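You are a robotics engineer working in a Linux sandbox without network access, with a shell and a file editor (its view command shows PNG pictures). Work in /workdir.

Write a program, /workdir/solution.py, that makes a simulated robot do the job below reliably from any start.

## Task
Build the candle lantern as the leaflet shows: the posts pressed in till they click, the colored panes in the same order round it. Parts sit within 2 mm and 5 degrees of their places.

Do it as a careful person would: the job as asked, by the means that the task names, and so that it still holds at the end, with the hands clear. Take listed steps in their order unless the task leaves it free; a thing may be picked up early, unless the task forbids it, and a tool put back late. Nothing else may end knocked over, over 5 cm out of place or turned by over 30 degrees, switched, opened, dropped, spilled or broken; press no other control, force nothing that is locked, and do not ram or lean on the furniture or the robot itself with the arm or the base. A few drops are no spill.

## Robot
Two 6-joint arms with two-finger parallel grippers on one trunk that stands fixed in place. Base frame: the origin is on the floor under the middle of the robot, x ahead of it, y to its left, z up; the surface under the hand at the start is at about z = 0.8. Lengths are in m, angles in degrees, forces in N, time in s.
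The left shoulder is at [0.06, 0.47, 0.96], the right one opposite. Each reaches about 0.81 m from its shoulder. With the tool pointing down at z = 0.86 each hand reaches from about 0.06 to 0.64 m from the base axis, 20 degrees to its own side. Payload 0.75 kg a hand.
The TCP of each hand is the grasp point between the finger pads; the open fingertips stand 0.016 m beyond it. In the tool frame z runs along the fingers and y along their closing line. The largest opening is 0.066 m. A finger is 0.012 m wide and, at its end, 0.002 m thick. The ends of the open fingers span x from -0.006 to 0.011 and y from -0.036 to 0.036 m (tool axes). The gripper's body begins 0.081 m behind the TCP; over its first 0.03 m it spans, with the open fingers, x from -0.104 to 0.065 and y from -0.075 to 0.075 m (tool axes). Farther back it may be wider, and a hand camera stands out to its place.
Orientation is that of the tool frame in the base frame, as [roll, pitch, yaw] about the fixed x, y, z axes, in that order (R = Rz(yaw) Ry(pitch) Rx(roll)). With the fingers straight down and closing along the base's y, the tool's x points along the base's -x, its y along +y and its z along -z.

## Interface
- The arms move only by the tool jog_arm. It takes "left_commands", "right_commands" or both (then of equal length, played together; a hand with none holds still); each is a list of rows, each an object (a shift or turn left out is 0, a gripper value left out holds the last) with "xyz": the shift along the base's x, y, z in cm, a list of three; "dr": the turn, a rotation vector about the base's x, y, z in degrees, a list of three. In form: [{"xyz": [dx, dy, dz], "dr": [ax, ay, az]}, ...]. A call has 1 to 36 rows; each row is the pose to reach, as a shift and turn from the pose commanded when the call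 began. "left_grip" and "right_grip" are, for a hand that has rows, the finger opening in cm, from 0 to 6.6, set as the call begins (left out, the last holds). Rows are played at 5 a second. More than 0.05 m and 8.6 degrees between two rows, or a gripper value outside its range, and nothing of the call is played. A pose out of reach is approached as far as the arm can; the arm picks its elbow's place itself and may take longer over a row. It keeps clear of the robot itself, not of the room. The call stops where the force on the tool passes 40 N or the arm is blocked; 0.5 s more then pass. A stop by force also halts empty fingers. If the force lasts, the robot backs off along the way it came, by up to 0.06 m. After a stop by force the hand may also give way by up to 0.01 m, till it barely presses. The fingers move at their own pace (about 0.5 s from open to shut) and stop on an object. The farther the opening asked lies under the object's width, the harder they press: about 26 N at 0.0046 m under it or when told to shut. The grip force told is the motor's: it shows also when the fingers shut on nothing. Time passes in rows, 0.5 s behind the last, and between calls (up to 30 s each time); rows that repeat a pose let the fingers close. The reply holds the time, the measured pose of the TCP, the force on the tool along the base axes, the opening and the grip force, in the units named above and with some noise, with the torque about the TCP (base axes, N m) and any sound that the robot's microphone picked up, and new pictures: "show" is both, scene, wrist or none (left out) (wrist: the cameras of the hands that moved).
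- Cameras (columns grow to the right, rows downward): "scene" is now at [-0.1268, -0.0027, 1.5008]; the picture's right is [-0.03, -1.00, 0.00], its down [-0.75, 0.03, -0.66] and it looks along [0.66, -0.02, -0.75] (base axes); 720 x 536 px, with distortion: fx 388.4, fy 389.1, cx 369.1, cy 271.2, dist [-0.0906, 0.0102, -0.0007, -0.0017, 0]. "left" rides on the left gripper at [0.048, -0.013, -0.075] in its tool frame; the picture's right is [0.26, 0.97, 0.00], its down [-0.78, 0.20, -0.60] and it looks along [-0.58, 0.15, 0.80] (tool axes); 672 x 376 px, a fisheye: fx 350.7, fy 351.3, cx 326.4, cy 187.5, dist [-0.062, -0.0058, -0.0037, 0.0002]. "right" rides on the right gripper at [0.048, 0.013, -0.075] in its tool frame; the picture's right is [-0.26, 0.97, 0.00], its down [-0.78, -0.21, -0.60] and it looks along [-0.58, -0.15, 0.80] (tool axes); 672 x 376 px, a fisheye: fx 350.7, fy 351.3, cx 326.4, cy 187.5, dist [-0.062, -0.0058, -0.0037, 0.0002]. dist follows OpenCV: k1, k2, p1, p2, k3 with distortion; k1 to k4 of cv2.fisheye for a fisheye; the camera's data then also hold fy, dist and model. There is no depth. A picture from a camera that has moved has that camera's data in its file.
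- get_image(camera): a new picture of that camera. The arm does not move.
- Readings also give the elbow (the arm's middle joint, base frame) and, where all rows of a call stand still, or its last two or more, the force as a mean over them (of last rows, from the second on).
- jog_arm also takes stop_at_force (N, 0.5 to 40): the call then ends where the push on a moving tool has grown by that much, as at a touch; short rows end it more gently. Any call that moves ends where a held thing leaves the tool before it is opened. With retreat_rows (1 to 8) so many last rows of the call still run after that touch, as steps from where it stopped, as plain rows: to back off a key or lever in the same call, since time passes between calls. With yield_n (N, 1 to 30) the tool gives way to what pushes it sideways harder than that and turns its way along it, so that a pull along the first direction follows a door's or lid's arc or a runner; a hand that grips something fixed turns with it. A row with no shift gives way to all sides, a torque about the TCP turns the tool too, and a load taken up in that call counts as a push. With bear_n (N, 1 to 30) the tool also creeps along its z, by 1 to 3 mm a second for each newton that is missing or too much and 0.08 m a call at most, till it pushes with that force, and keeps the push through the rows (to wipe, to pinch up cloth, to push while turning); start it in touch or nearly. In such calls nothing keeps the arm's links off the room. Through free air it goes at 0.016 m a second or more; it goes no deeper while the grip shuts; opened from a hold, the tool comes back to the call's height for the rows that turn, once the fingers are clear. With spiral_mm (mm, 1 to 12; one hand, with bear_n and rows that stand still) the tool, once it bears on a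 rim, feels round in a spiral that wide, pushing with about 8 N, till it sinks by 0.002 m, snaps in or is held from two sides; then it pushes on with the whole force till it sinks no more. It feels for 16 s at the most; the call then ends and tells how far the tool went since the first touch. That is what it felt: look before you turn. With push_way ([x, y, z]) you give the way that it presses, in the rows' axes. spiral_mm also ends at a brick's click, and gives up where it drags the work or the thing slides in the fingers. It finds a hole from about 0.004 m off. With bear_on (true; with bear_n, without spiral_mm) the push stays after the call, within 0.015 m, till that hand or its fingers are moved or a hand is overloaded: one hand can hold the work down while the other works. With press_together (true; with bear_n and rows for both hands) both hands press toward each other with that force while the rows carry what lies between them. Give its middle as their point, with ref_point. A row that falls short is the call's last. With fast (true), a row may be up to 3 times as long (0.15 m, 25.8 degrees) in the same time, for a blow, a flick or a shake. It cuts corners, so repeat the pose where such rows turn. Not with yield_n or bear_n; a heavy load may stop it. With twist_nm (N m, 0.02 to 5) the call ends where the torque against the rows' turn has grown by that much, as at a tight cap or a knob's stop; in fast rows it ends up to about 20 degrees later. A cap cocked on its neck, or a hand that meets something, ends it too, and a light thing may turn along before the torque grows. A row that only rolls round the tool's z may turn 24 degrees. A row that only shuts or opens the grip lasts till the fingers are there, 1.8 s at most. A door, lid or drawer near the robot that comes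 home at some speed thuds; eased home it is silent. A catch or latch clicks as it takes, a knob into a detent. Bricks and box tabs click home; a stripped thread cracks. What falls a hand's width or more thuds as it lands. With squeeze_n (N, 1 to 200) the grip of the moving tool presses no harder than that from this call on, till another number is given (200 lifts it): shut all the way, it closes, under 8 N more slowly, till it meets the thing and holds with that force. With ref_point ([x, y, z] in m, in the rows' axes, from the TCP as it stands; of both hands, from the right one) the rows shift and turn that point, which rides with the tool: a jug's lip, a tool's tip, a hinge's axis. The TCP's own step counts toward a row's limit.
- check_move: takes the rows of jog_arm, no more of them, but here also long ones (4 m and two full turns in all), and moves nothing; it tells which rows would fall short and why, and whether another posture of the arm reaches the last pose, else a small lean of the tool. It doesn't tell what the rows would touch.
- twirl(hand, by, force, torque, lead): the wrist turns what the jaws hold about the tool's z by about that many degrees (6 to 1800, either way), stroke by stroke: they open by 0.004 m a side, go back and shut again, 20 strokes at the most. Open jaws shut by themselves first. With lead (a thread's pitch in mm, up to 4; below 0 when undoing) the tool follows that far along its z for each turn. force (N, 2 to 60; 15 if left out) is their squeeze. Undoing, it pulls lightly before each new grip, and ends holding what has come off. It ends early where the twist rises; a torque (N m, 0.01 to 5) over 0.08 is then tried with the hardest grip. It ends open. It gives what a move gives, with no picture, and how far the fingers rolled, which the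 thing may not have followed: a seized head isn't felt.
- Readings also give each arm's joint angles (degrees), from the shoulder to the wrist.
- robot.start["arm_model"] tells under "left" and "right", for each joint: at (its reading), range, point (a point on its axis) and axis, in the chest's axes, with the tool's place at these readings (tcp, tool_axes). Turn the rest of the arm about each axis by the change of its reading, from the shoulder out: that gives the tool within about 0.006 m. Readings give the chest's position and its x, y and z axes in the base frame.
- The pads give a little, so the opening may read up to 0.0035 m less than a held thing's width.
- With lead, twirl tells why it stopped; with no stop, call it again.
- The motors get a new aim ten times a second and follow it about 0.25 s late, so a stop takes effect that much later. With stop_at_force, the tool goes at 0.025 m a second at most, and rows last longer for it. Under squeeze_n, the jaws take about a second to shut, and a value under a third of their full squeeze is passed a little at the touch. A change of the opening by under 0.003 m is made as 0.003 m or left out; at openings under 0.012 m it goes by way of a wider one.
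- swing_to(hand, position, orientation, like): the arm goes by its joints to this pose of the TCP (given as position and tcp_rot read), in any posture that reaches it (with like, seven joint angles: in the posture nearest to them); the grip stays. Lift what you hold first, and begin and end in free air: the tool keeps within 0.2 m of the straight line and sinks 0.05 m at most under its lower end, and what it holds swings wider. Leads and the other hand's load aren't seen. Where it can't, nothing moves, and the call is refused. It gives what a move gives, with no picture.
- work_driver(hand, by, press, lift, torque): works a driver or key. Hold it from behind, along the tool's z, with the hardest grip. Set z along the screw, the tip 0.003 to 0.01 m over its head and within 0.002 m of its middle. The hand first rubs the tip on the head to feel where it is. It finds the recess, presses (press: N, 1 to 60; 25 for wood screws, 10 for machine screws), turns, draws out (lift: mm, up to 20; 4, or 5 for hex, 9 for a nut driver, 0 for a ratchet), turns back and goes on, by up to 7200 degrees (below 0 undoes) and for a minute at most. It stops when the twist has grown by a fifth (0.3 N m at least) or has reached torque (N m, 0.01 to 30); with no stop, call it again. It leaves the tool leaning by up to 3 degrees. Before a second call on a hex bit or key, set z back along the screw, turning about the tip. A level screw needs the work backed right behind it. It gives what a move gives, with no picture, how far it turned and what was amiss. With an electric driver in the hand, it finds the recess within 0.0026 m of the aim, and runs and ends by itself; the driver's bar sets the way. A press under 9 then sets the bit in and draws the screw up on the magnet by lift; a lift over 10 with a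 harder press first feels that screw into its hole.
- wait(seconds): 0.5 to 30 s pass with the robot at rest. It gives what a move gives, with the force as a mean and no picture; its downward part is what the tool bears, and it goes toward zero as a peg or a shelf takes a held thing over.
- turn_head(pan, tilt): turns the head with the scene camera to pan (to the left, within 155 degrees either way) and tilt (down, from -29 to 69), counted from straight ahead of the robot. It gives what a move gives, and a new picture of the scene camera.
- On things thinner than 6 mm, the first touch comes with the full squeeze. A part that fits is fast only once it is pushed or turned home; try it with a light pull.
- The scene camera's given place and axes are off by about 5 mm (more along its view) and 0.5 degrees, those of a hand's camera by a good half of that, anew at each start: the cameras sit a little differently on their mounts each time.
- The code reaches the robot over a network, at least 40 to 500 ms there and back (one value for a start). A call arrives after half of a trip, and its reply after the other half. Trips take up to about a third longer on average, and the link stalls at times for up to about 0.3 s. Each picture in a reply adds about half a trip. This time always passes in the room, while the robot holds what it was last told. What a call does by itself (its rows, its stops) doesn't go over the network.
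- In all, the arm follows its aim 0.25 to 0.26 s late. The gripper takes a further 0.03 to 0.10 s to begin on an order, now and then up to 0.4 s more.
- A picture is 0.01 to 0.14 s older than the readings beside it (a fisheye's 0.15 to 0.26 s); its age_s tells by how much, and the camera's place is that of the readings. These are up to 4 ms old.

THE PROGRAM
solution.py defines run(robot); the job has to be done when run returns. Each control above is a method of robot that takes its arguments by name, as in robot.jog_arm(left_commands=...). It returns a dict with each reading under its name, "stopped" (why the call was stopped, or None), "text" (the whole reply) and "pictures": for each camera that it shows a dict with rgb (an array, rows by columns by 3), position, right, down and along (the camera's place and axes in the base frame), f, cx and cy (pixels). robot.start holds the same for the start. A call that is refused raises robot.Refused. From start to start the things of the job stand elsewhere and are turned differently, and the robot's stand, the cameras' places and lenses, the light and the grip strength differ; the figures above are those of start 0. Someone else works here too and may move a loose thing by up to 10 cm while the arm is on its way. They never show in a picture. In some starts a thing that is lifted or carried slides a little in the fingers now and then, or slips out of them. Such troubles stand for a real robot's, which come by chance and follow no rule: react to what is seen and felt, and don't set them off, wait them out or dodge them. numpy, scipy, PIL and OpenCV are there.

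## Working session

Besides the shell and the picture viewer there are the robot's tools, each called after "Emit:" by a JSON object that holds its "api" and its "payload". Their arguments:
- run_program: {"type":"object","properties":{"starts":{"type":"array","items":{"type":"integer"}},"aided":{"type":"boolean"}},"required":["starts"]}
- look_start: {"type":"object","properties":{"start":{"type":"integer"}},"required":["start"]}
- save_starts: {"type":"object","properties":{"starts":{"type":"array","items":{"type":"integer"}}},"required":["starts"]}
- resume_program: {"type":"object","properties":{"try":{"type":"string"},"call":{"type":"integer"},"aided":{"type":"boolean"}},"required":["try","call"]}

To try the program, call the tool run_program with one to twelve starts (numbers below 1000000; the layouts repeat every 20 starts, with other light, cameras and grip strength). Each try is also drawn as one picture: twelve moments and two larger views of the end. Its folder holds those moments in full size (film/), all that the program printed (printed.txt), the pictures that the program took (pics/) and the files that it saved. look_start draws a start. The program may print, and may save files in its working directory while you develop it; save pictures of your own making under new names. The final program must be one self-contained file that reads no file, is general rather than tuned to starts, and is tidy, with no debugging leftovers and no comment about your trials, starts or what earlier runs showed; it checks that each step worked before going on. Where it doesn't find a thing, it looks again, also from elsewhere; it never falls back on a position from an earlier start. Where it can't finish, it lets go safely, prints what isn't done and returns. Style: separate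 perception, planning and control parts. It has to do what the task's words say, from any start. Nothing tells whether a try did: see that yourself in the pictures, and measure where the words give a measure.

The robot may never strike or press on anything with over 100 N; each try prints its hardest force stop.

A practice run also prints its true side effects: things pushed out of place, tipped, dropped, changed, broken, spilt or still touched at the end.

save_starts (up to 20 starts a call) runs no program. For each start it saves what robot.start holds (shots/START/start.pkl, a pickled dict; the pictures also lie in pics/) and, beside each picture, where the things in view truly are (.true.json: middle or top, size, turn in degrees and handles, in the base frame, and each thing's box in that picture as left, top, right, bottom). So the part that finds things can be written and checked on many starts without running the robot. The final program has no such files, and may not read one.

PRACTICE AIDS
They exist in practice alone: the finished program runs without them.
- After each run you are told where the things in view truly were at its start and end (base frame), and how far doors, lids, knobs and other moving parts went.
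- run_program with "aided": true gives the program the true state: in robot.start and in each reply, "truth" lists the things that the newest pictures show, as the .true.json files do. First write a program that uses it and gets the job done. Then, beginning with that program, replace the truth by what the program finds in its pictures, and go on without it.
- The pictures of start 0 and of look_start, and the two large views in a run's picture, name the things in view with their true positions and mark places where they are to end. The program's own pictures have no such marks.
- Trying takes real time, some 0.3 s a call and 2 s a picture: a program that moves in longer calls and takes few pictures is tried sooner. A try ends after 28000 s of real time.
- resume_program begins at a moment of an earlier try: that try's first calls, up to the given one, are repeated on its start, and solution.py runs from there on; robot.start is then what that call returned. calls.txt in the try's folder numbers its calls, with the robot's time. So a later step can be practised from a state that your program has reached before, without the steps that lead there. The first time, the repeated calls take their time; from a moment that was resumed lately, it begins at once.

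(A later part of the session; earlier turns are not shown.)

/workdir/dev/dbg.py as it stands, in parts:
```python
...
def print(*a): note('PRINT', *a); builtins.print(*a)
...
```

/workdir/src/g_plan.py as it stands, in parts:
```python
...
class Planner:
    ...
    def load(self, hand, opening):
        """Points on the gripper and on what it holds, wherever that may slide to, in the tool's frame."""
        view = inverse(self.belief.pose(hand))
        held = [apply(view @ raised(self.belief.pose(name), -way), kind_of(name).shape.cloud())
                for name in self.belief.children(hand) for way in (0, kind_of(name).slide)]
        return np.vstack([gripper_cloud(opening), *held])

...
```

```bash
cd /workdir && n=$(grep -n "===== blue pane" runs/044_start2016/out.txt | head -1 | cut -d: -f1); sed -n "$n,\$p" runs/044_start2016/out.txt | grep -v "^survey" | cut -c1-210 | head -150
```

```text
===== blue pane
hold blue pane [-13.54   0.    98.  ] mm [  0. -48.   0.] deg tilt 48
  look 550 right blue pane:84/0.80 yellow pane:73/0.93 green pane:116/0.85
  look 552 right blue pane:97/0.80 yellow pane:87/0.95 green pane:118/0.87
reach blue pane [-0.88  0.83 -0.11] mm [-0.  -0.3  0.4] deg
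gripped #554 t999 F [4.3, 0.2, -1.2] w 0.0019 
  look 556 right blue pane:114/0.93
held [ 2.53 -0.19  1.76] mm [-0.1 -0.9 -0. ] deg
PRETEND blue pane 16.27927069094686 13
view left cam [-0.01  0.27  0.15] tilt 30
  look 561 left plinth:326/0.93
  slide blue pane [-5, 69, 197, 199, 206, 195, 203, 200, 203] [Sighting(points=94, match=0.9361702127659575), Sighting(points=113, match=0.9380530973451328), Sighting(points=93, match=0.956989247311828)] [ 9.69
  look 566 left plinth:293/0.93 blue pane:107/0.91
  look 567 right blue pane:115/0.95 plinth:76/0.88
  look 569 left plinth:296/0.93 blue pane:106/0.98
  look 570 right blue pane:115/0.96 plinth:93/0.88
  hover [[0.88, -1.07, 10.73], [0.87, -1.78, 10.94]] side 1.00 dq [ 0.09  0.03  0.32  0.   -0.44  0.  ]
  look 572 left plinth:276/0.95 blue pane:104/0.98
  look 573 right blue pane:115/0.98 plinth:126/0.87
  hover [[0.39, -1.2, -0.23], [0.39, -1.25, -0.37]] side 0.91 dq [ 0.08 -0.26 -0.26  0.    0.1   0.  ]
  look 575 left plinth:277/0.93 blue pane:105/0.95
  look 576 right blue pane:115/0.96 plinth:112/0.90
  hover [[-3.68, -4.19, 4.39], [-3.84, 1.04, 4.6]] side 0.63 dq [-0.05  4.23 -7.51  0.    4.85  0.  ]
  look 578 left plinth:268/0.95 blue pane:109/0.98
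  look 579 right blue pane:116/0.90 plinth:105/0.88
  hover [[6.83, 8.69, 5.95], [6.74, 4.8, 6.81]] side 2.91 dq [ 0.24 -3.37  6.65  0.   -2.93 -0.33]
PRINT While fitting the blue pane: the blue pane cannot be brought over its place.
===== blue pane
view left cam [-0.09  0.26  0.15] tilt 30
  look 588 left plinth:537/0.95 post mat:43/1.00 pane mat:42/1.00
view left cam [0.08 0.22 0.2 ] tilt 20
  look 590 left plinth:417/0.89 post mat:0/0.00 pane mat:69/0.88
view left cam [-0.1   0.28  0.17] tilt 30
  look 596 left plinth:323/0.93
  slide blue pane [23, 231, 221, 221, 231, 222, 219, 219, 41] [Sighting(points=117, match=0.9487179487179487), Sighting(points=111, match=0.9459459459459459), Sighting(points=95, match=0.9578947368421052)] [ 9.
  look 601 left plinth:303/0.95 blue pane:99/0.93
  look 602 right blue pane:111/0.95 plinth:100/0.88
  look 604 left plinth:294/0.95 blue pane:95/0.92
  look 605 right blue pane:111/0.95 plinth:128/0.88
  hover [[0.42, -2.39, 5.81], [0.41, -3.04, 5.61]] side 1.15 dq [ 0.1  -0.3   0.04  0.   -0.43  0.  ]
  look 607 left plinth:295/0.93 blue pane:119/0.91
  look 608 right blue pane:102/0.98 plinth:128/0.87
  hover [[-7.58, 3.83, 4.09], [-7.82, 4.17, -2.21]] side 13.22 dq [ 1.06 -1.57  4.5  -5.05 -2.09  3.4 ]
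  look 610 left plinth:288/0.95 blue pane:117/0.88
  look 611 right blue pane:102/0.92 plinth:90/0.90
  hover [[-0.29, -1.84, 3.11], [-0.29, -1.42, 3.29]] side 0.69 dq [ 0.02  0.32 -0.51  0.    0.13  0.35]
  look 613 left plinth:285/0.96 blue pane:104/0.94
  look 614 right blue pane:103/0.94 plinth:96/0.91
  hover [[1.0, 0.51, 3.22], [1.0, 0.54, 3.55]] side 0.88 dq [ 0.08 -0.03  0.09  0.    0.14  0.  ]
  look 616 left plinth:289/0.95 blue pane:114/0.89
  look 617 right blue pane:103/0.97 plinth:89/0.94
  hover [[0.28, 1.14, 4.58], [0.28, 1.34, 4.98]] side 0.52 dq [-0.03 -0.11  0.49  0.   -0.08  0.28]
  look 619 left plinth:290/0.94 blue pane:102/0.87
  look 620 right blue pane:102/0.96 plinth:86/0.90
  hover [[1.88, -0.09, 3.71], [1.88, -0.19, 4.3]] side 1.89 dq [ 0.16 -0.16  0.45  0.   -0.09  0.29]
  look 622 left plinth:287/0.95 blue pane:108/0.90
  look 623 right blue pane:103/0.97 plinth:94/0.94
  hover [[1.4, 1.11, 1.66], [1.4, 1.11, 2.64]] side 1.12 dq [ 0.08 -0.48  0.69  0.   -0.07  0.28]
  look 625 left plinth:288/0.95 blue pane:117/0.91
  look 626 right blue pane:103/0.96 plinth:88/0.88
  hover [[0.11, 0.71, 3.46], [0.1, 0.75, 4.54]] side 1.51 dq [-0.26  0.26 -0.61  0.7   0.35 -0.64]
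  look 628 left plinth:298/0.95 blue pane:111/0.92
  look 629 right blue pane:103/0.99 plinth:83/0.93
  hover [[1.39, 0.37, 6.6], [1.39, 0.64, 7.22]] side 1.54 dq [ 0.07 -0.02  0.7   0.   -0.2   0.63]
  look 631 left plinth:290/0.95 blue pane:106/0.94
  look 632 right blue pane:103/0.97 plinth:93/0.97
  hover [[-3.12, -5.15, 2.84], [-3.19, -1.75, 3.49]] side 0.25 dq [-0.02  3.12 -5.63  0.    3.22  0.  ]
  SINK [0. 0.] [[-0.41, -1.03, 0.2], [-0.43, -0.52, 2.06]] F [ -5.4 -10.8   3.6] free -0.3 q [ 73.25  42.96  44.16 -46.87  81.41  74.83]
  look 635 left plinth:299/0.93 blue pane:96/0.97
  look 636 right blue pane:101/0.94 plinth:67/0.87
  hover [[4.99, 2.91, 11.3], [4.95, 0.39, 12.45]] side 3.68 dq [ 0.32 -1.23  3.75  0.   -1.83  0.  ]
  look 638 left plinth:286/0.92 blue pane:103/0.98
  look 639 right blue pane:103/0.94 plinth:89/0.88
  hover [[-1.48, -1.22, 1.99], [-1.48, -1.55, 2.32]] side 2.14 dq [-0.17 -0.84  1.42  0.   -1.19  0.76]
  look 641 left plinth:282/0.94 blue pane:98/0.97
  look 642 right blue pane:101/0.97 plinth:84/0.92
  hover [[1.99, 2.76, 3.73], [1.98, 3.58, 4.79]] side 2.15 dq [ 0.18  0.36 -0.57  0.    1.34 -0.28]
  look 644 left plinth:286/0.94 blue pane:117/0.94
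  look 645 right blue pane:103/0.96 plinth:78/0.87
  hover [[-0.98, -2.63, 3.39], [-0.99, -2.62, 4.31]] side 1.01 dq [-0.33 -0.16  0.15  0.74 -0.66  0.26]
  look 647 left plinth:281/0.93 blue pane:92/0.98
  look 648 right blue pane:103/0.96 plinth:92/0.87
  hover [[1.22, -1.1, 0.43], [1.22, -1.5, 1.25]] side 1.75 dq [ 0.14 -0.6   0.72  0.   -0.37  0.29]
  look 650 left plinth:283/0.93 blue pane:114/0.93
  look 651 right blue pane:101/0.98 plinth:95/0.93
  hover [[-1.87, -0.43, 1.79], [-1.88, -0.42, 3.07]] side 2.61 dq [-0.53  0.01 -0.55  1.02 -0.05 -0.67]
  look 653 left plinth:285/0.95 blue pane:95/0.87
  look 654 right blue pane:103/0.97 plinth:90/0.94
  hover [[2.43, 2.21, 2.62], [2.42, 1.86, 3.62]] side 3.39 dq [ 0.26  0.53 -1.03  0.    1.22 -1.15]
  look 656 left plinth:285/0.95 blue pane:115/0.90
  look 657 right blue pane:103/0.94 plinth:85/0.91
  hover [[-2.18, -3.15, 1.52], [-2.18, -3.5, 1.44]] side 1.99 dq [-0.17 -0.27  0.32  0.   -0.99  0.5 ]
  look 659 left plinth:296/0.91 blue pane:97/0.92
  look 660 right blue pane:102/0.94 plinth:63/0.95
  hover [[7.07, 0.45, 8.37], [7.01, 1.42, 11.6]] side 6.72 dq [-0.1   0.32 -0.36  1.89  0.89  0.  ]
  look 662 left plinth:297/0.92 blue pane:94/0.93
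  look 663 right blue pane:101/0.95 plinth:67/0.90
  hover [[4.33, 0.73, 9.49], [4.31, 0.92, 11.37]] side 4.94 dq [ 0.06  1.03 -1.09  0.95  1.08 -0.77]
  look 665 left plinth:288/0.93 blue pane:107/0.93
  look 666 right blue pane:102/0.95 plinth:91/0.91
  hover [[-0.66, -0.22, 2.99], [-0.66, -0.12, 3.72]] side 1.90 dq [-0.13 -0.65  1.26  0.   -0.87  0.9 ]
  look 668 left plinth:287/0.93 blue pane:93/0.96
  look 669 right blue pane:102/0.95 plinth:91/0.93
  hover [[2.76, 2.03, 2.02], [2.73, 2.48, 4.18]] side 2.77 dq [-0.36 -0.16 -0.43  1.45  0.69 -0.67]
  look 671 left plinth:291/0.93 blue pane:94/0.89
  look 672 right blue pane:102/0.98 plinth:93/0.89
  hover [[-0.31, -1.53, 2.07], [-0.31, -2.13, 1.41]] side 0.69 dq [ 0.06 -0.2   0.19  0.   -0.51  0.  ]
  look 674 left plinth:291/0.93 blue pane:106/0.98
  look 675 right blue pane:102/0.95 plinth:90/0.91
  hover [[1.39, 0.16, 4.15], [1.39, 0.52, 4.16]] side 2.19 dq [ 0.15 -0.12  0.39  0.    0.03  0.55]
  look 677 left plinth:297/0.93 blue pane:96/0.94
  look 678 right blue pane:102/0.97 plinth:85/0.92
  hover [[-0.25, -1.1, 6.13], [-0.25, -1.09, 6.24]] side 1.25 dq [ 0.01 -0.04  0.66  0.   -0.63  0.72]
  look 680 left plinth:297/0.94 blue pane:101/0.93
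  look 681 right blue pane:101/0.97 plinth:88/0.91
  hover [[0.04, -1.62, 5.23], [0.04, -1.59, 5.86]] side 1.49 dq [ 0.09  0.22  0.08  0.   -0.28  0.51]
  look 683 left plinth:290/0.95 blue pane:108/0.95
  look 684 right blue pane:101/0.96 plinth:92/0.91
  hover [[-9.74, -3.04, 3.18], [-9.88, 1.73, 4.15]] side 7.95 dq [-0.69  3.48 -6.28  0.    3.31  0.34]
PRINT While fitting the blue pane: the blue pane cannot be brought over its place.
===== blue pane
view left cam [-0.08  0.22  0.2 ] tilt 20
  look 693 left plinth:558/0.93 post mat:39/1.00 pane mat:76/0.92
view left cam [-0.18  0.1   0.17] tilt 20
  look 695 left plinth:543/0.93 post mat:70/0.99 pane mat:41/0.73
view left cam [0.09 0.25 0.15] tilt 30
  look 702 left plinth:412/0.89
  slide blue pane [-14, 187, 209, 190, 209, 202, 193, 201, 190] [Sighting(points=99, match=0.9494949494949495), Sighting(points=93, match=0.989247311827957), Sighting(points=99, match=0.9494949494949495)] [17.3
  look 707 left plinth:385/0.92 blue pane:116/0.95
  look 708 right blue pane:92/0.95 plinth:57/0.84
  look 710 left plinth:370/0.91 blue pane:115/0.92
  look 711 right blue pane:94/0.97 plinth:56/0.96
  hover [[-5.79, -6.24, 8.8], [-5.91, -1.76, 9.3]] side 3.94 dq [-0.3   5.18 -9.63  0.    4.95 -0.86]
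  look 713 left plinth:355/0.93 blue pane:120/0.94
  look 714 right blue pane:93/0.95 plinth:80/0.89
  hover [[7.13, 8.56, 5.14], [7.06, 5.33, 6.27]] side 4.82 dq [ 0.4  -2.9   5.58  0.   -1.79 -0.69]
  look 716 left plinth:363/0.91 blue pane:119/0.91
  look 717 right blue pane:93/0.96 plinth:68/0.91
  hover [[5.15, 0.75, 6.22], [4.94, 1.0, 12.22]] side 8.63 dq [-1.2   2.34 -5.27  4.09  3.03 -3.34]
  look 719 left plinth:367/0.91 blue pane:116/0.92
  look 720 right blue pane:93/0.96 plinth:84/0.87
  hover [[10.8, -0.26, 3.83], [10.35, -0.26, 12.63]] side 15.38 dq [ -1.47   7.82 -16.96   5.44   9.31  -7.11]
PRINT While fitting the blue pane: the blue pane cannot be brought over its place.
===== blue pane
view left cam [-0.09  0.26  0.15] tilt 30
  look 729 left plinth:542/0.95 post mat:45/1.00 pane mat:43/0.88
view left cam [-0.23  0.14  0.16] tilt 30
  look 731 left plinth:475/0.96 post mat:102/0.96 pane mat:30/0.83
stroke left first post [-3.  0. 62.] mm [  0.  -0. 180.] deg [382.64  10.   818.18] mm [ 0.  -0.2  3.1] deg [379.08  10.07 818.  ] mm [  0.    0.  -86.9] deg
  look 733 left plinth:522/0.96
```

```bash
cd /workdir && cat src/a_geometry.py
```

```text
"""Builds the candle lantern: candle, four posts, four panes, top.

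Lengths are in metres and angles in radians unless a name says otherwise. A pose is a 4 x 4 matrix.
The file has five parts: geometry, perception, planning, control and the job itself.
"""
import itertools
from dataclasses import dataclass, replace
from typing import NamedTuple

import cv2
import numpy as np
from scipy.spatial import ConvexHull
from scipy.spatial.transform import Rotation

# ======================================================================================
# Geometry: poses, the arms and the parts
# ======================================================================================

MM, DEG = 0.001, np.pi / 180
HANDS = ("left", "right")
OTHER = dict(zip(HANDS, HANDS[::-1]))
X, Y, Z = np.eye(3)
CORNERS = ((1, 1), (-1, 1), (-1, -1), (1, -1))
TABLE, MAT_TOP, PLINTH_TOP = 0.8, 0.808, 0.818
MAT_HALF, PLINTH_HALF = np.array([102.5, 160]) * MM, 62 * MM


def unit(v):
    return v / (np.linalg.norm(v, axis=-1, keepdims=True) + 1e-12)


def wrap(angle, period=2 * np.pi):
    return (angle + period / 2) % period - period / 2


def shift(x=0.0, y=0.0, z=0.0):
    pose = np.eye(4)
    pose[:3, 3] = x, y, z
    return pose


def turn(vector):
    pose = np.eye(4)
    pose[:3, :3] = cv2.Rodrigues(np.asarray(vector, float))[0]
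    return pose


def posed(rotation, place):
    pose = shift(*place)
    pose[:3, :3] = rotation[:3, :3]
    return pose


def inverse(pose):
    return posed(pose[:3, :3].T, -pose[:3, :3].T @ pose[:3, 3])


def apply(pose, points):
    return np.asarray(points) @ pose[:3, :3].T + pose[:3, 3]


def nudge(step):
    """The pose of a six-vector: a shift, then a rotation vector."""
    return posed(turn(step[3:]), step[:3])


def step_of(pose):
    """The six-vector of a pose."""
    return np.r_[pose[:3, 3], Rotation.from_matrix(pose[:3, :3]).as_rotvec()]


def raised(pose, height):
    return shift(z=height) @ pose


def level(x, y, z, yaw):
    return posed(turn(Z * yaw), (x, y, z))


def yaw_of(pose):
    return np.arctan2(pose[1, 0], pose[0, 0])


def lean_of(pose):
    return np.arccos(np.clip(pose[2, 2], -1, 1))


def turned(pose, full, step):
    """The pose turned about the vertical, every so many degrees."""
    return [turn(Z * yaw * DEG) @ pose for yaw in range(0, full, step)]


def between(start, end, share):
    """The pose at this share of the way from one pose to another."""
    step = step_of(end @ inverse(start))[3:]
    return posed(turn(step * share) @ start, start[:3, 3] + share * (end - start)[:3, 3])


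def gap_between(first, second):
    """Distance and angle between two poses."""
    step = step_of(inverse(first) @ second)
    return np.linalg.norm(step[:3]), np.linalg.norm(step[3:])


def within(frame, half, place):
    """Whether a place lies over the rectangle with these half sides about a frame."""
    return bool(np.all(np.abs(apply(inverse(frame), place)[:2]) <= half))


def spread(across, up, tilt, yaw):
    """Standard deviations of a pose, from millimetres and degrees."""
    return np.array([across * MM, across * MM, up * MM, tilt * DEG, tilt * DEG, yaw * DEG])


class Linkage:
    """Kinematics of one arm. Joints: shoulder pan, shoulder lift, elbow, and three of the wrist."""

    UPPER, OFFSET, FORE, HAND = 0.3, 0.06, 0.3, 0.2
    LOW = np.array([-165, -95, 22, -165, 12, -166]) * DEG
    HIGH = np.array([165, 67, 150, 165, 120, 166]) * DEG
    ROOMY = np.array([10, 5, 28, 90, 8, 25]) * DEG

    def __init__(self, hand):
        side = 1 if hand == "left" else -1
        self.shoulder = np.array([0.06, 0.47 * side, 0.96])
        self.axes = np.array([-side * Z, Y, Y, -side * Z, Y, -side * Z])
        self.links = [shift(*self.shoulder), shift(), shift(self.OFFSET, 0, self.UPPER),
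                      shift(z=self.FORE), shift(), shift()]
        self.sense = -side

    def frames(self, joints):
        """The frame behind each joint, and the tool's frame last."""
        pose, frames = np.eye(4), []
        for link, axis, angle in zip(self.links, self.axes, joints):
            pose = pose @ link @ turn(axis * angle)
            frames.append(pose)
        return frames + [pose @ shift(z=self.HAND)]

    def tool(self, joints):
        return self.frames(joints)[-1]

    def jacobian(self, joints, point):
        """How a point that rides with the tool shifts and turns with each joint."""
        frames = np.array(self.frames(joints)[:6])
        axes = np.einsum("nij,nj->ni", frames[:, :3, :3], self.axes)
        return np.c_[np.cross(axes, point - frames[:, :3, 3]), axes].T

    def solve(self, poses):
        """Joint angles for tool poses, elbow up. Out of reach, the elbow comes out below its limit."""
        wrist = poses[..., :3, 3] - self.HAND * poses[..., :3, 2] - self.shoulder
        x, y, z = np.moveaxis(wrist, -1, 0)
        upper, bend = np.hypot(self.UPPER, self.OFFSET), np.arctan2(self.OFFSET, self.UPPER)
        cosine = (np.sum(wrist ** 2, -1) - upper ** 2 - self.FORE ** 2) / (2 * upper * self.FORE)
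        pan, elbow = np.arctan2(y, x), np.arccos(np.clip(cosine, -1, 1))
        upper_pitch = (np.arctan2(np.hypot(x, y), z)
                       - np.arctan2(self.FORE * np.sin(elbow), upper + self.FORE * np.cos(elbow)))
        pitch = upper_pitch + elbow
        along = np.stack([np.sin(pitch) * np.cos(pan), np.sin(pitch) * np.sin(pan), np.cos(pitch)], -1)
        across = np.stack([-np.sin(pan), np.cos(pan), 0 * pan], -1)
        rest = np.stack([np.cross(across, along), across, along], -2) @ poses[..., :3, :3]
        return np.stack([self.sense * pan, upper_pitch - bend, elbow + bend,
                         self.sense * np.arctan2(rest[..., 1, 2], rest[..., 0, 2]),
                         np.arccos(np.clip(rest[..., 2, 2], -1, 1)),
                         self.sense * np.arctan2(rest[..., 2, 1], -rest[..., 2, 0])], -1)

    def strain(self, poses, spare=0.0):
        """A cost that grows toward the joints' limits; infinite without the spare share of room to them."""
        joints = self.solve(poses)
        room = np.minimum(joints - self.LOW, self.HIGH - joints) / self.ROOMY
        return np.where(room.min(-1) > spare, 2 * np.sum(np.maximum(1 - room, 0) ** 2, -1), np.inf)


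class Solid(NamedTuple):
    """A box, or with an axis the cylinder inside it."""
    low: np.ndarray
    high: np.ndarray
    axis: int
    colour: str

    def corners(self):
        if self.axis is None:
            return np.array(list(itertools.product(*zip(self.low, self.high))))
        angle, (u, v, w) = np.arange(0, 360, 30)[:, None] * DEG, np.eye(3)[[self.axis - 2, self.axis - 1, self.axis]]
        ring = np.cos(angle) * u + np.sin(angle) * v
        return (self.low + self.high) / 2 + np.vstack([ring - w, ring + w]) * (self.high - self.low) / 2


class Shape:
    """The edges by which a part is recognised and the solids that hide things, given in millimetres."""

    def __init__(self, colour=None):
        self.colour, self.edges, self.solids, self.ends = colour, [], [], []

    @staticmethod
    def sampled(start, end):
        """Points along a line, each with the line's direction."""
        start, end = np.array(start, float), np.array(end, float)
        count = max(2, int(np.linalg.norm(end - start) - 1))
        along = (np.arange(count)[:, None] + 1) / (count + 1)
        return np.c_[(start + along * (end - start)) * MM, np.tile(unit(end - start), (count, 1))]

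    def line(self, start, end):
        self.edges.append(self.sampled(start, end))

    def rectangle(self, x, y, z, half_x, half_y):
        corners = [(x + i * half_x, y + j * half_y, z) for i, j in CORNERS]
        for k in range(4):
            self.line(corners[k - 1], corners[k])

    def circle(self, centre, radius, axis=2):
        u, v = np.eye(3)[[axis - 2, axis - 1]]
        angle = np.linspace(0, 2 * np.pi, int(2 * np.pi * radius), endpoint=False)[:, None]
        self.edges.append(np.c_[(centre + radius * (np.cos(angle) * u + np.sin(angle) * v)) * MM,
                                np.cos(angle) * v - np.sin(angle) * u])

    def solid(self, low, high, axis=None, colour=None):
        self.solids.append(Solid(np.array(low) * MM, np.array(high) * MM, axis, colour or self.colour))

    def box(self, half_x, half_y, bottom, top):
        self.solid((-half_x, -half_y, bottom), (half_x, half_y, top))
        for z in (bottom, top):
            self.rectangle(0, 0, z, half_x, half_y)
        for i, j in CORNERS:
            self.line((i * half_x, j * half_y, bottom), (i * half_x, j * half_y, top))

    def mark_end(self, radius, heights, step):
        """Points round one end of a part that has like ends: first the pale one, then the gilt one."""
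        self.ends.append(np.array([pose[:3, 3] for height in heights
                                   for pose in turned(shift(radius * MM, 0, height * MM), 360, step)]))

    def joined(self, other, pose):
        """This shape with another that is fixed to it, square and upright."""
        shape = Shape(self.colour)
        shape.edges = self.edges + [np.c_[apply(pose, edge[:, :3]), edge[:, 3:] @ pose[:3, :3].T]
                                    for edge in other.edges]
        shape.solids = self.solids + [Solid(*np.sort(apply(pose, [low, high]), axis=0), axis, colour)
                                      for low, high, axis, colour in other.solids]
        return shape

    def outline(self, eye):
        """Edge points a millimetre apart with their directions, the flanks of the cylinders included."""
        edges = list(self.edges)
        for low, high, axis, _ in self.solids:
            if axis is not None:
                way, centre, radius = np.eye(3)[axis], (low + high) / 2, (high - low)[axis - 1] / 2
                out = (eye - centre) * (1 - way)
                cosine = min(1.0, radius / np.linalg.norm(out))
                half = way * (high - low) / 2
                for side in (-1, 1):
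                    flank = centre + radius * (cosine * unit(out) + side * np.sqrt(1 - cosine ** 2)
                                               * np.cross(way, unit(out)))
                    edges.append(self.sampled((flank - half) / MM, (flank + half) / MM))
        edges = np.vstack(edges)
        return edges[:, :3], edges[:, 3:]

    def cloud(self):
        """A thinned set of points on the part."""
        return self.outline(np.ones(3))[0][::7]

    def distance(self, points):
        """How near the points come to the solids; negative inside them."""
        low, high = np.array([solid[:2] for solid in self.solids]).transpose(1, 0, 2)
        points = points[np.all((points > low.min(0) - 0.04) & (points < high.max(0) + 0.04), axis=1), None]
        gaps = np.maximum(low - points, points - high)
        return np.min(np.linalg.norm(gaps.clip(0), axis=2) + gaps.max(2).clip(max=0), initial=0.04)

    def hides(self, points, eye, margin):
        """Which points lie behind the solids, grown by the margin, as seen from the eye."""
        rays = eye - points + 1e-9
        hidden = np.zeros(len(points), bool)
        for low, high, axis, _ in self.solids:
            near, far = np.sort([(low - margin - points) / rays, (high + margin - points) / rays], axis=0)
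            enter, leave = np.maximum(near.max(1), 0), np.minimum(far.min(1), 1)
            if axis is not None:
                across = 1 - np.eye(3)[axis]
                start, way = (points - (low + high) / 2) * across, rays * across
                nearest = np.clip(-np.sum(start * way, 1) / np.sum(way * way, 1), enter, leave)
                gap = np.linalg.norm(start + nearest[:, None] * way, axis=1)
                leave = np.where(gap < (high - low)[axis - 1] / 2 + margin, leave, -1)
            hidden |= leave > enter
        return hidden


def plinth_shape():
    """Origin: the middle of the upper face."""
    shape = Shape("walnut")
    shape.box(62, 62, -18, 0)
    shape.circle((0, 0, 0), 20.85)
    for i, j in CORNERS:
        shape.rectangle(48 * i, 48 * j, 0, 4.85, 4.85)
    return shape


def post_shape():
    """Origin: the middle of the shoulder above the tenon."""
    shape = Shape("walnut")
    shape.solid((-4, -4, 0), (4, 4, 100))
    shape.solid((-3, -3, 100), (3, 3, 107), axis=2)
    shape.box(4.5, 4.5, -10, 0)
    shape.mark_end(3, (-3, -5, -7), 90)
    shape.mark_end(2, (103, 105, 107), 90)
    for i, j in CORNERS:
        shape.solid(*np.sort([(2.05 * i, 2.05 * j, 0), (8 * i, 8 * j, 100)], axis=0))
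        for x, y in ((8 * i, 2.05 * j), (2.05 * i, 8 * j), (8 * i, 8 * j)):
            shape.line((x, y, 0), (x, y, 100))
        for z in (0, 100):
            shape.line((8 * i, 2.05 * j, z), (8 * i, 8 * j, z))
            shape.line((2.05 * i, 8 * j, z), (8 * i, 8 * j, z))
    return shape


def pane_shape():
    """Origin: the middle of the lower edge; x runs along it."""
    shape = Shape()
    shape.box(43, 1.5, 0, 98)
    return shape


def top_shape():
    """Origin: the middle of the underside; the handle lies along x."""
    shape = Shape("walnut")
    for z in (0, 8):
        shape.rectangle(0, 0, z, 62, 62)
        shape.rectangle(0, 0, z, 36, 36)
    for low, high in (((36, -62), (62, 62)), ((-62, -62), (-36, 62)), ((-62, 36), (62, 62)), ((-62, -62), (62, -36))):
        shape.solid((*low, 0), (*high, 8))
    for i, j in CORNERS:
        shape.circle((48 * i, 48 * j, 8), 3.8)
    shape.solid((-25, -7, 43), (25, 7, 57), axis=0, colour="white")
    for side in (-1, 1):
        shape.circle((25 * side, 0, 50), 7, axis=0)
        shape.solid(*np.sort([(25 * side, -2, 47), (50 * side, 2, 52)], axis=0), colour="gold")
        shape.solid(*np.sort([(45 * side, -2, 8), (50 * side, 2, 47)], axis=0), colour="gold")
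    return shape


def candle_shape():
    """Origin: the middle of the underside."""
    shape = Shape("white")
    shape.solid((-20, -20, 0), (20, 20, 22), axis=2, colour="gold")
    shape.solid((-19, -19, 22), (19, 19, 47), axis=2)
    shape.mark_end(19, (31, 36, 41), 20)
    shape.mark_end(20, (6, 11, 16), 20)
    for z, radius in ((0, 20), (22, 19), (48.3, 17.5)):
        shape.circle((0, 0, z), radius)
    return shape


def mat_shape():
    """The mat under a rack. Origin: the middle of the upper face; its long sides lie along y."""
    shape = Shape("mat")
    shape.box(*MAT_HALF / MM, -8, 0)
    return shape


def clutter_shape():
    """The room behind the mats that other tools and the leaflet take up. Origin: midway between the mats."""
    shape = Shape()
    shape.solid((145, -60, -50), (450, 800, 70))
    for front, top in ((115, 70), (145, 160), (180, 260)):
        shape.solid((front, -500, -50), (450, -60, top))
    return shape


def gripper_shape(margin):
    """The gripper's body and the wrist behind it, in the tool's frame."""
    shape = Shape()
    for low, high in (((-104, -75, -140), (65, 75, -81)), ((-60, -60, -260), (60, 60, -140))):
        shape.solid(np.array(low) - margin, np.array(high) + margin)
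    return shape


PLINTH, POST, PANE, TOP, CANDLE = plinth_shape(), post_shape(), pane_shape(), top_shape(), candle_shape()
MAT, CLUTTER, GRIPPER, GRIPPER_ROOM = mat_shape(), clutter_shape(), gripper_shape(0), gripper_shape(25)
MATS = ("post mat", "pane mat")

# Poses on a level surface: a post on its tenon, and parts on their sides with their middles over the origin.
POST_STANDING, POST_LYING = shift(z=10 * MM), shift(-50 * MM, 0, 8 * MM) @ turn(Y * 90 * DEG)
CANDLE_LYING = shift(-24 * MM, 0, 20 * MM) @ turn(Y * 90 * DEG)
PANE_LYING = shift(-49 * MM, 0, 1.5 * MM) @ turn(Y * 90 * DEG) @ turn(Z * 90 * DEG)
```

```bash
cd /workdir && python3 - <<'EOF'
import pickle, numpy as np
L=pickle.load(open('runs/044_start2016/log.pkl','rb'))
for i in (568,571,574,577,606,609,709):
    n,k,r=L[i]
    print(i,n,len(k.get('right_commands',[])), r['time_s']-L[i-1][2]['time_s'], r['right_joint angles'], r['right_position'], r['right_contact_force'], r['right_elbow'], r['left_position'], r['left_elbow'])
    print('   ', [kk for kk in r if not kk.startswith(('left_','right_'))])
print(L[574][2]['text'])
print(np.round([c['xyz']+c['dr'] for c in L[574][1]['right_commands']],2))
EOF
```

```text
Traceback (most recent call last):
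  File "<stdin>", line 5, in <module>
KeyError: 'time_s'
```

```bash
cd /workdir && python3 - <<'EOF'
import pickle, numpy as np
np.set_printoptions(suppress=True, linewidth=200)
L=pickle.load(open('runs/044_start2016/log.pkl','rb'))
for i in (565,568,571,574,577,603,606,609,709):
    n,k,r=L[i]
    if 'time_s' not in r: print(i,n); continue
    print(i,n,len(k.get('right_commands',[])), r['time_s'], r['right_joint angles'], r['right_position'], r['right_contact_force'], r['right_elbow'], r['left_position'], r['left_elbow'])
    print('   ', [kk for kk in r if not kk.startswith(('left_','right_'))])
print(L[574][2]['text'][:1500])
print(np.round([c['xyz']+c['dr'] for c in L[574][1]['right_commands']],2))
EOF
```

```text
565 jog_arm 8 1033.7 [72.4, 40.6, 0.0, 46.5, -45.0, 79.1, 72.2] [0.369, 0.0453, 1.0278] [-0.1, -0.7, -2.4] [0.133, -0.2411, 1.1492] [0.3882, 0.2373, 1.0027] [0.124, 0.4469, 1.2581]
    ['stopped', 'text', 'time_s', "right joints allow a turn about the tool's z of", 'chest position', 'chest axes', 'head pan, tilt', 'truth']
568 jog_arm 6 1036.7 [72.4, 39.4, 0.0, 49.5, -45.1, 77.6, 74.9] [0.3675, 0.0432, 1.0226] [0.2, 1.0, 1.8] [0.1311, -0.2439, 1.1539] [0.3884, 0.2374, 1.0029] [0.124, 0.4469, 1.2581]
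    ['stopped', 'text', 'time_s', "right joints allow a turn about the tool's z of", 'chest position', 'chest axes', 'head pan, tilt', 'truth']
571 jog_arm 6 1039.4 [72.5, 40.5, 0.0, 49.5, -45.3, 77.4, 74.9] [0.3674, 0.0452, 1.0118] [-2.1, -7.0, -1.1] [0.132, -0.241, 1.149] [0.3885, 0.2374, 1.0031] [0.1229, 0.4469, 1.258]
    ['stopped', 'text', 'time_s', "right joints allow a turn about the tool's z of", 'chest position', 'chest axes', 'head pan, tilt', 'truth']
574 jog_arm 6 1042.2 [72.6, 40.5, 0.0, 48.7, -45.3, 77.5, 74.7] [0.3671, 0.0468, 1.0169] [0.8, 2.3, 2.2] [0.132, -0.241, 1.149] [0.3886, 0.2374, 1.0032] [0.1229, 0.4469, 1.258]
    ['stopped', 'text', 'time_s', "right joints allow a turn about the tool's z of", 'chest position', 'chest axes', 'head pan, tilt', 'truth']
577 jog_arm 6 1045.3 [72.4, 44.7, 0.0, 41.0, -45.4, 81.9, 74.3] [0.3729, 0.051, 1.018] [1.3, 4.9, 2.9] [0.1358, -0.2292, 1.1319] [0.3887, 0.2376, 1.0033] [0.1229, 0.4469, 1.258]
    ['stopped', 'text', 'time_s', "right joints allow a turn about the tool's z of", 'chest position', 'chest axes', 'head pan, tilt', 'truth']
603 jog_arm 6 1138.0 [71.3, 41.8, 0.0, 43.5, -39.6, 81.6, 70.3] [0.367, 0.0437, 1.0196] [-2.9, -7.8, -2.4] [0.1379, -0.2391, 1.144] [0.3137, 0.2638, 1.0228] [0.017, 0.489, 1.2621]
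    ['stopped', 'text', 'time_s', "right joints allow a turn about the tool's z of", 'chest position', 'chest axes', 'head pan, tilt', 'truth']
606 jog_arm 6 1141.0 [71.7, 42.1, 0.0, 42.8, -39.9, 81.3, 70.3] [0.3647, 0.0485, 1.0217] [0.5, 2.7, 2.9] [0.1369, -0.2369, 1.143] [0.3137, 0.2637, 1.0228] [0.017, 0.489, 1.2621]
    ['stopped', 'text', 'time_s', "right joints allow a turn about the tool's z of", 'chest position', 'chest axes', 'head pan, tilt', 'truth']
609 jog_arm 6 1144.7 [72.8, 40.2, 0.0, 48.0, -45.1, 78.9, 73.7] [0.365, 0.0447, 1.0228] [-1.3, -3.4, 0.3] [0.1309, -0.242, 1.1511] [0.3137, 0.2637, 1.0228] [0.017, 0.489, 1.2621]
    ['stopped', 'text', 'time_s', "right joints allow a turn about the tool's z of", 'chest position', 'chest axes', 'head pan, tilt', 'truth']
709 jog_arm 6 1317.2 [72.4, 41.3, 0.0, 42.7, -42.9, 82.0, 70.9] [0.3646, 0.0458, 1.0359] [-0.7, -2.7, -0.5] [0.1328, -0.239, 1.146] [0.4556, 0.2247, 1.0043] [0.2098, 0.4222, 1.222]
    ['stopped', 'text', 'time_s', "right joints allow a turn about the tool's z of", 'chest position', 'chest axes', 'head pan, tilt', 'truth']
time_s: 1042.2
left_position: [0.3886, 0.2374, 1.0032]
left_tcp_rot: [-179.7, 34.6, 88.5]
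left_contact_force: [-0.2, -1.0, -0.7]
left_moment: [0.04, 0.01, 0.05]
left_width: 0.066
left_grasp_force: 0.1
left_joint angles: [19.7, 1.5, 0.0, 106.1, 36.4, 65.6, -85.4]
left_elbow: [0.1229, 0.4469, 1.258]
right_position: [0.3671, 0.0468, 1.0169]
right_tcp_rot: [-177.7, 46.9, -176.2]
right_contact_force: [0.8, 2.3, 2.2]
right_moment: [-0.08, -0.01, -0.04]
right_width: 0.0018
right_grasp_force: 32.5
right_joint angles: [72.6, 40.5, 0.0, 48.7, -45.3, 77.5, 74.7]
right_elbow: [0.132, -0.241, 1.149]
right joints allow a turn about the tool's z of: [100.0, -250.0]
chest position: [0.0001, -0.0001, 0.9599]
chest axes: [[1.0, 0.0, 0.0], [0.0, 1.0, 0.0], [0.0, 0.0, 1.0]]
head pan, tilt: [0.1, 50.0]
[[ 0.05  0.54  3.88  5.07 -1.77  0.87]
 [ 0.05  0.54  3.88  5.07 -1.77  0.87]
 [ 0.03  0.35  1.25  1.77 -0.72  0.41]
 [ 0.01  0.2   0.67  0.9  -0.45  0.17]
 [-0.02  0.05  0.11  0.03 -0.17 -0.08]
 [-0.02  0.05  0.11  0.03 -0.17 -0.08]]
```

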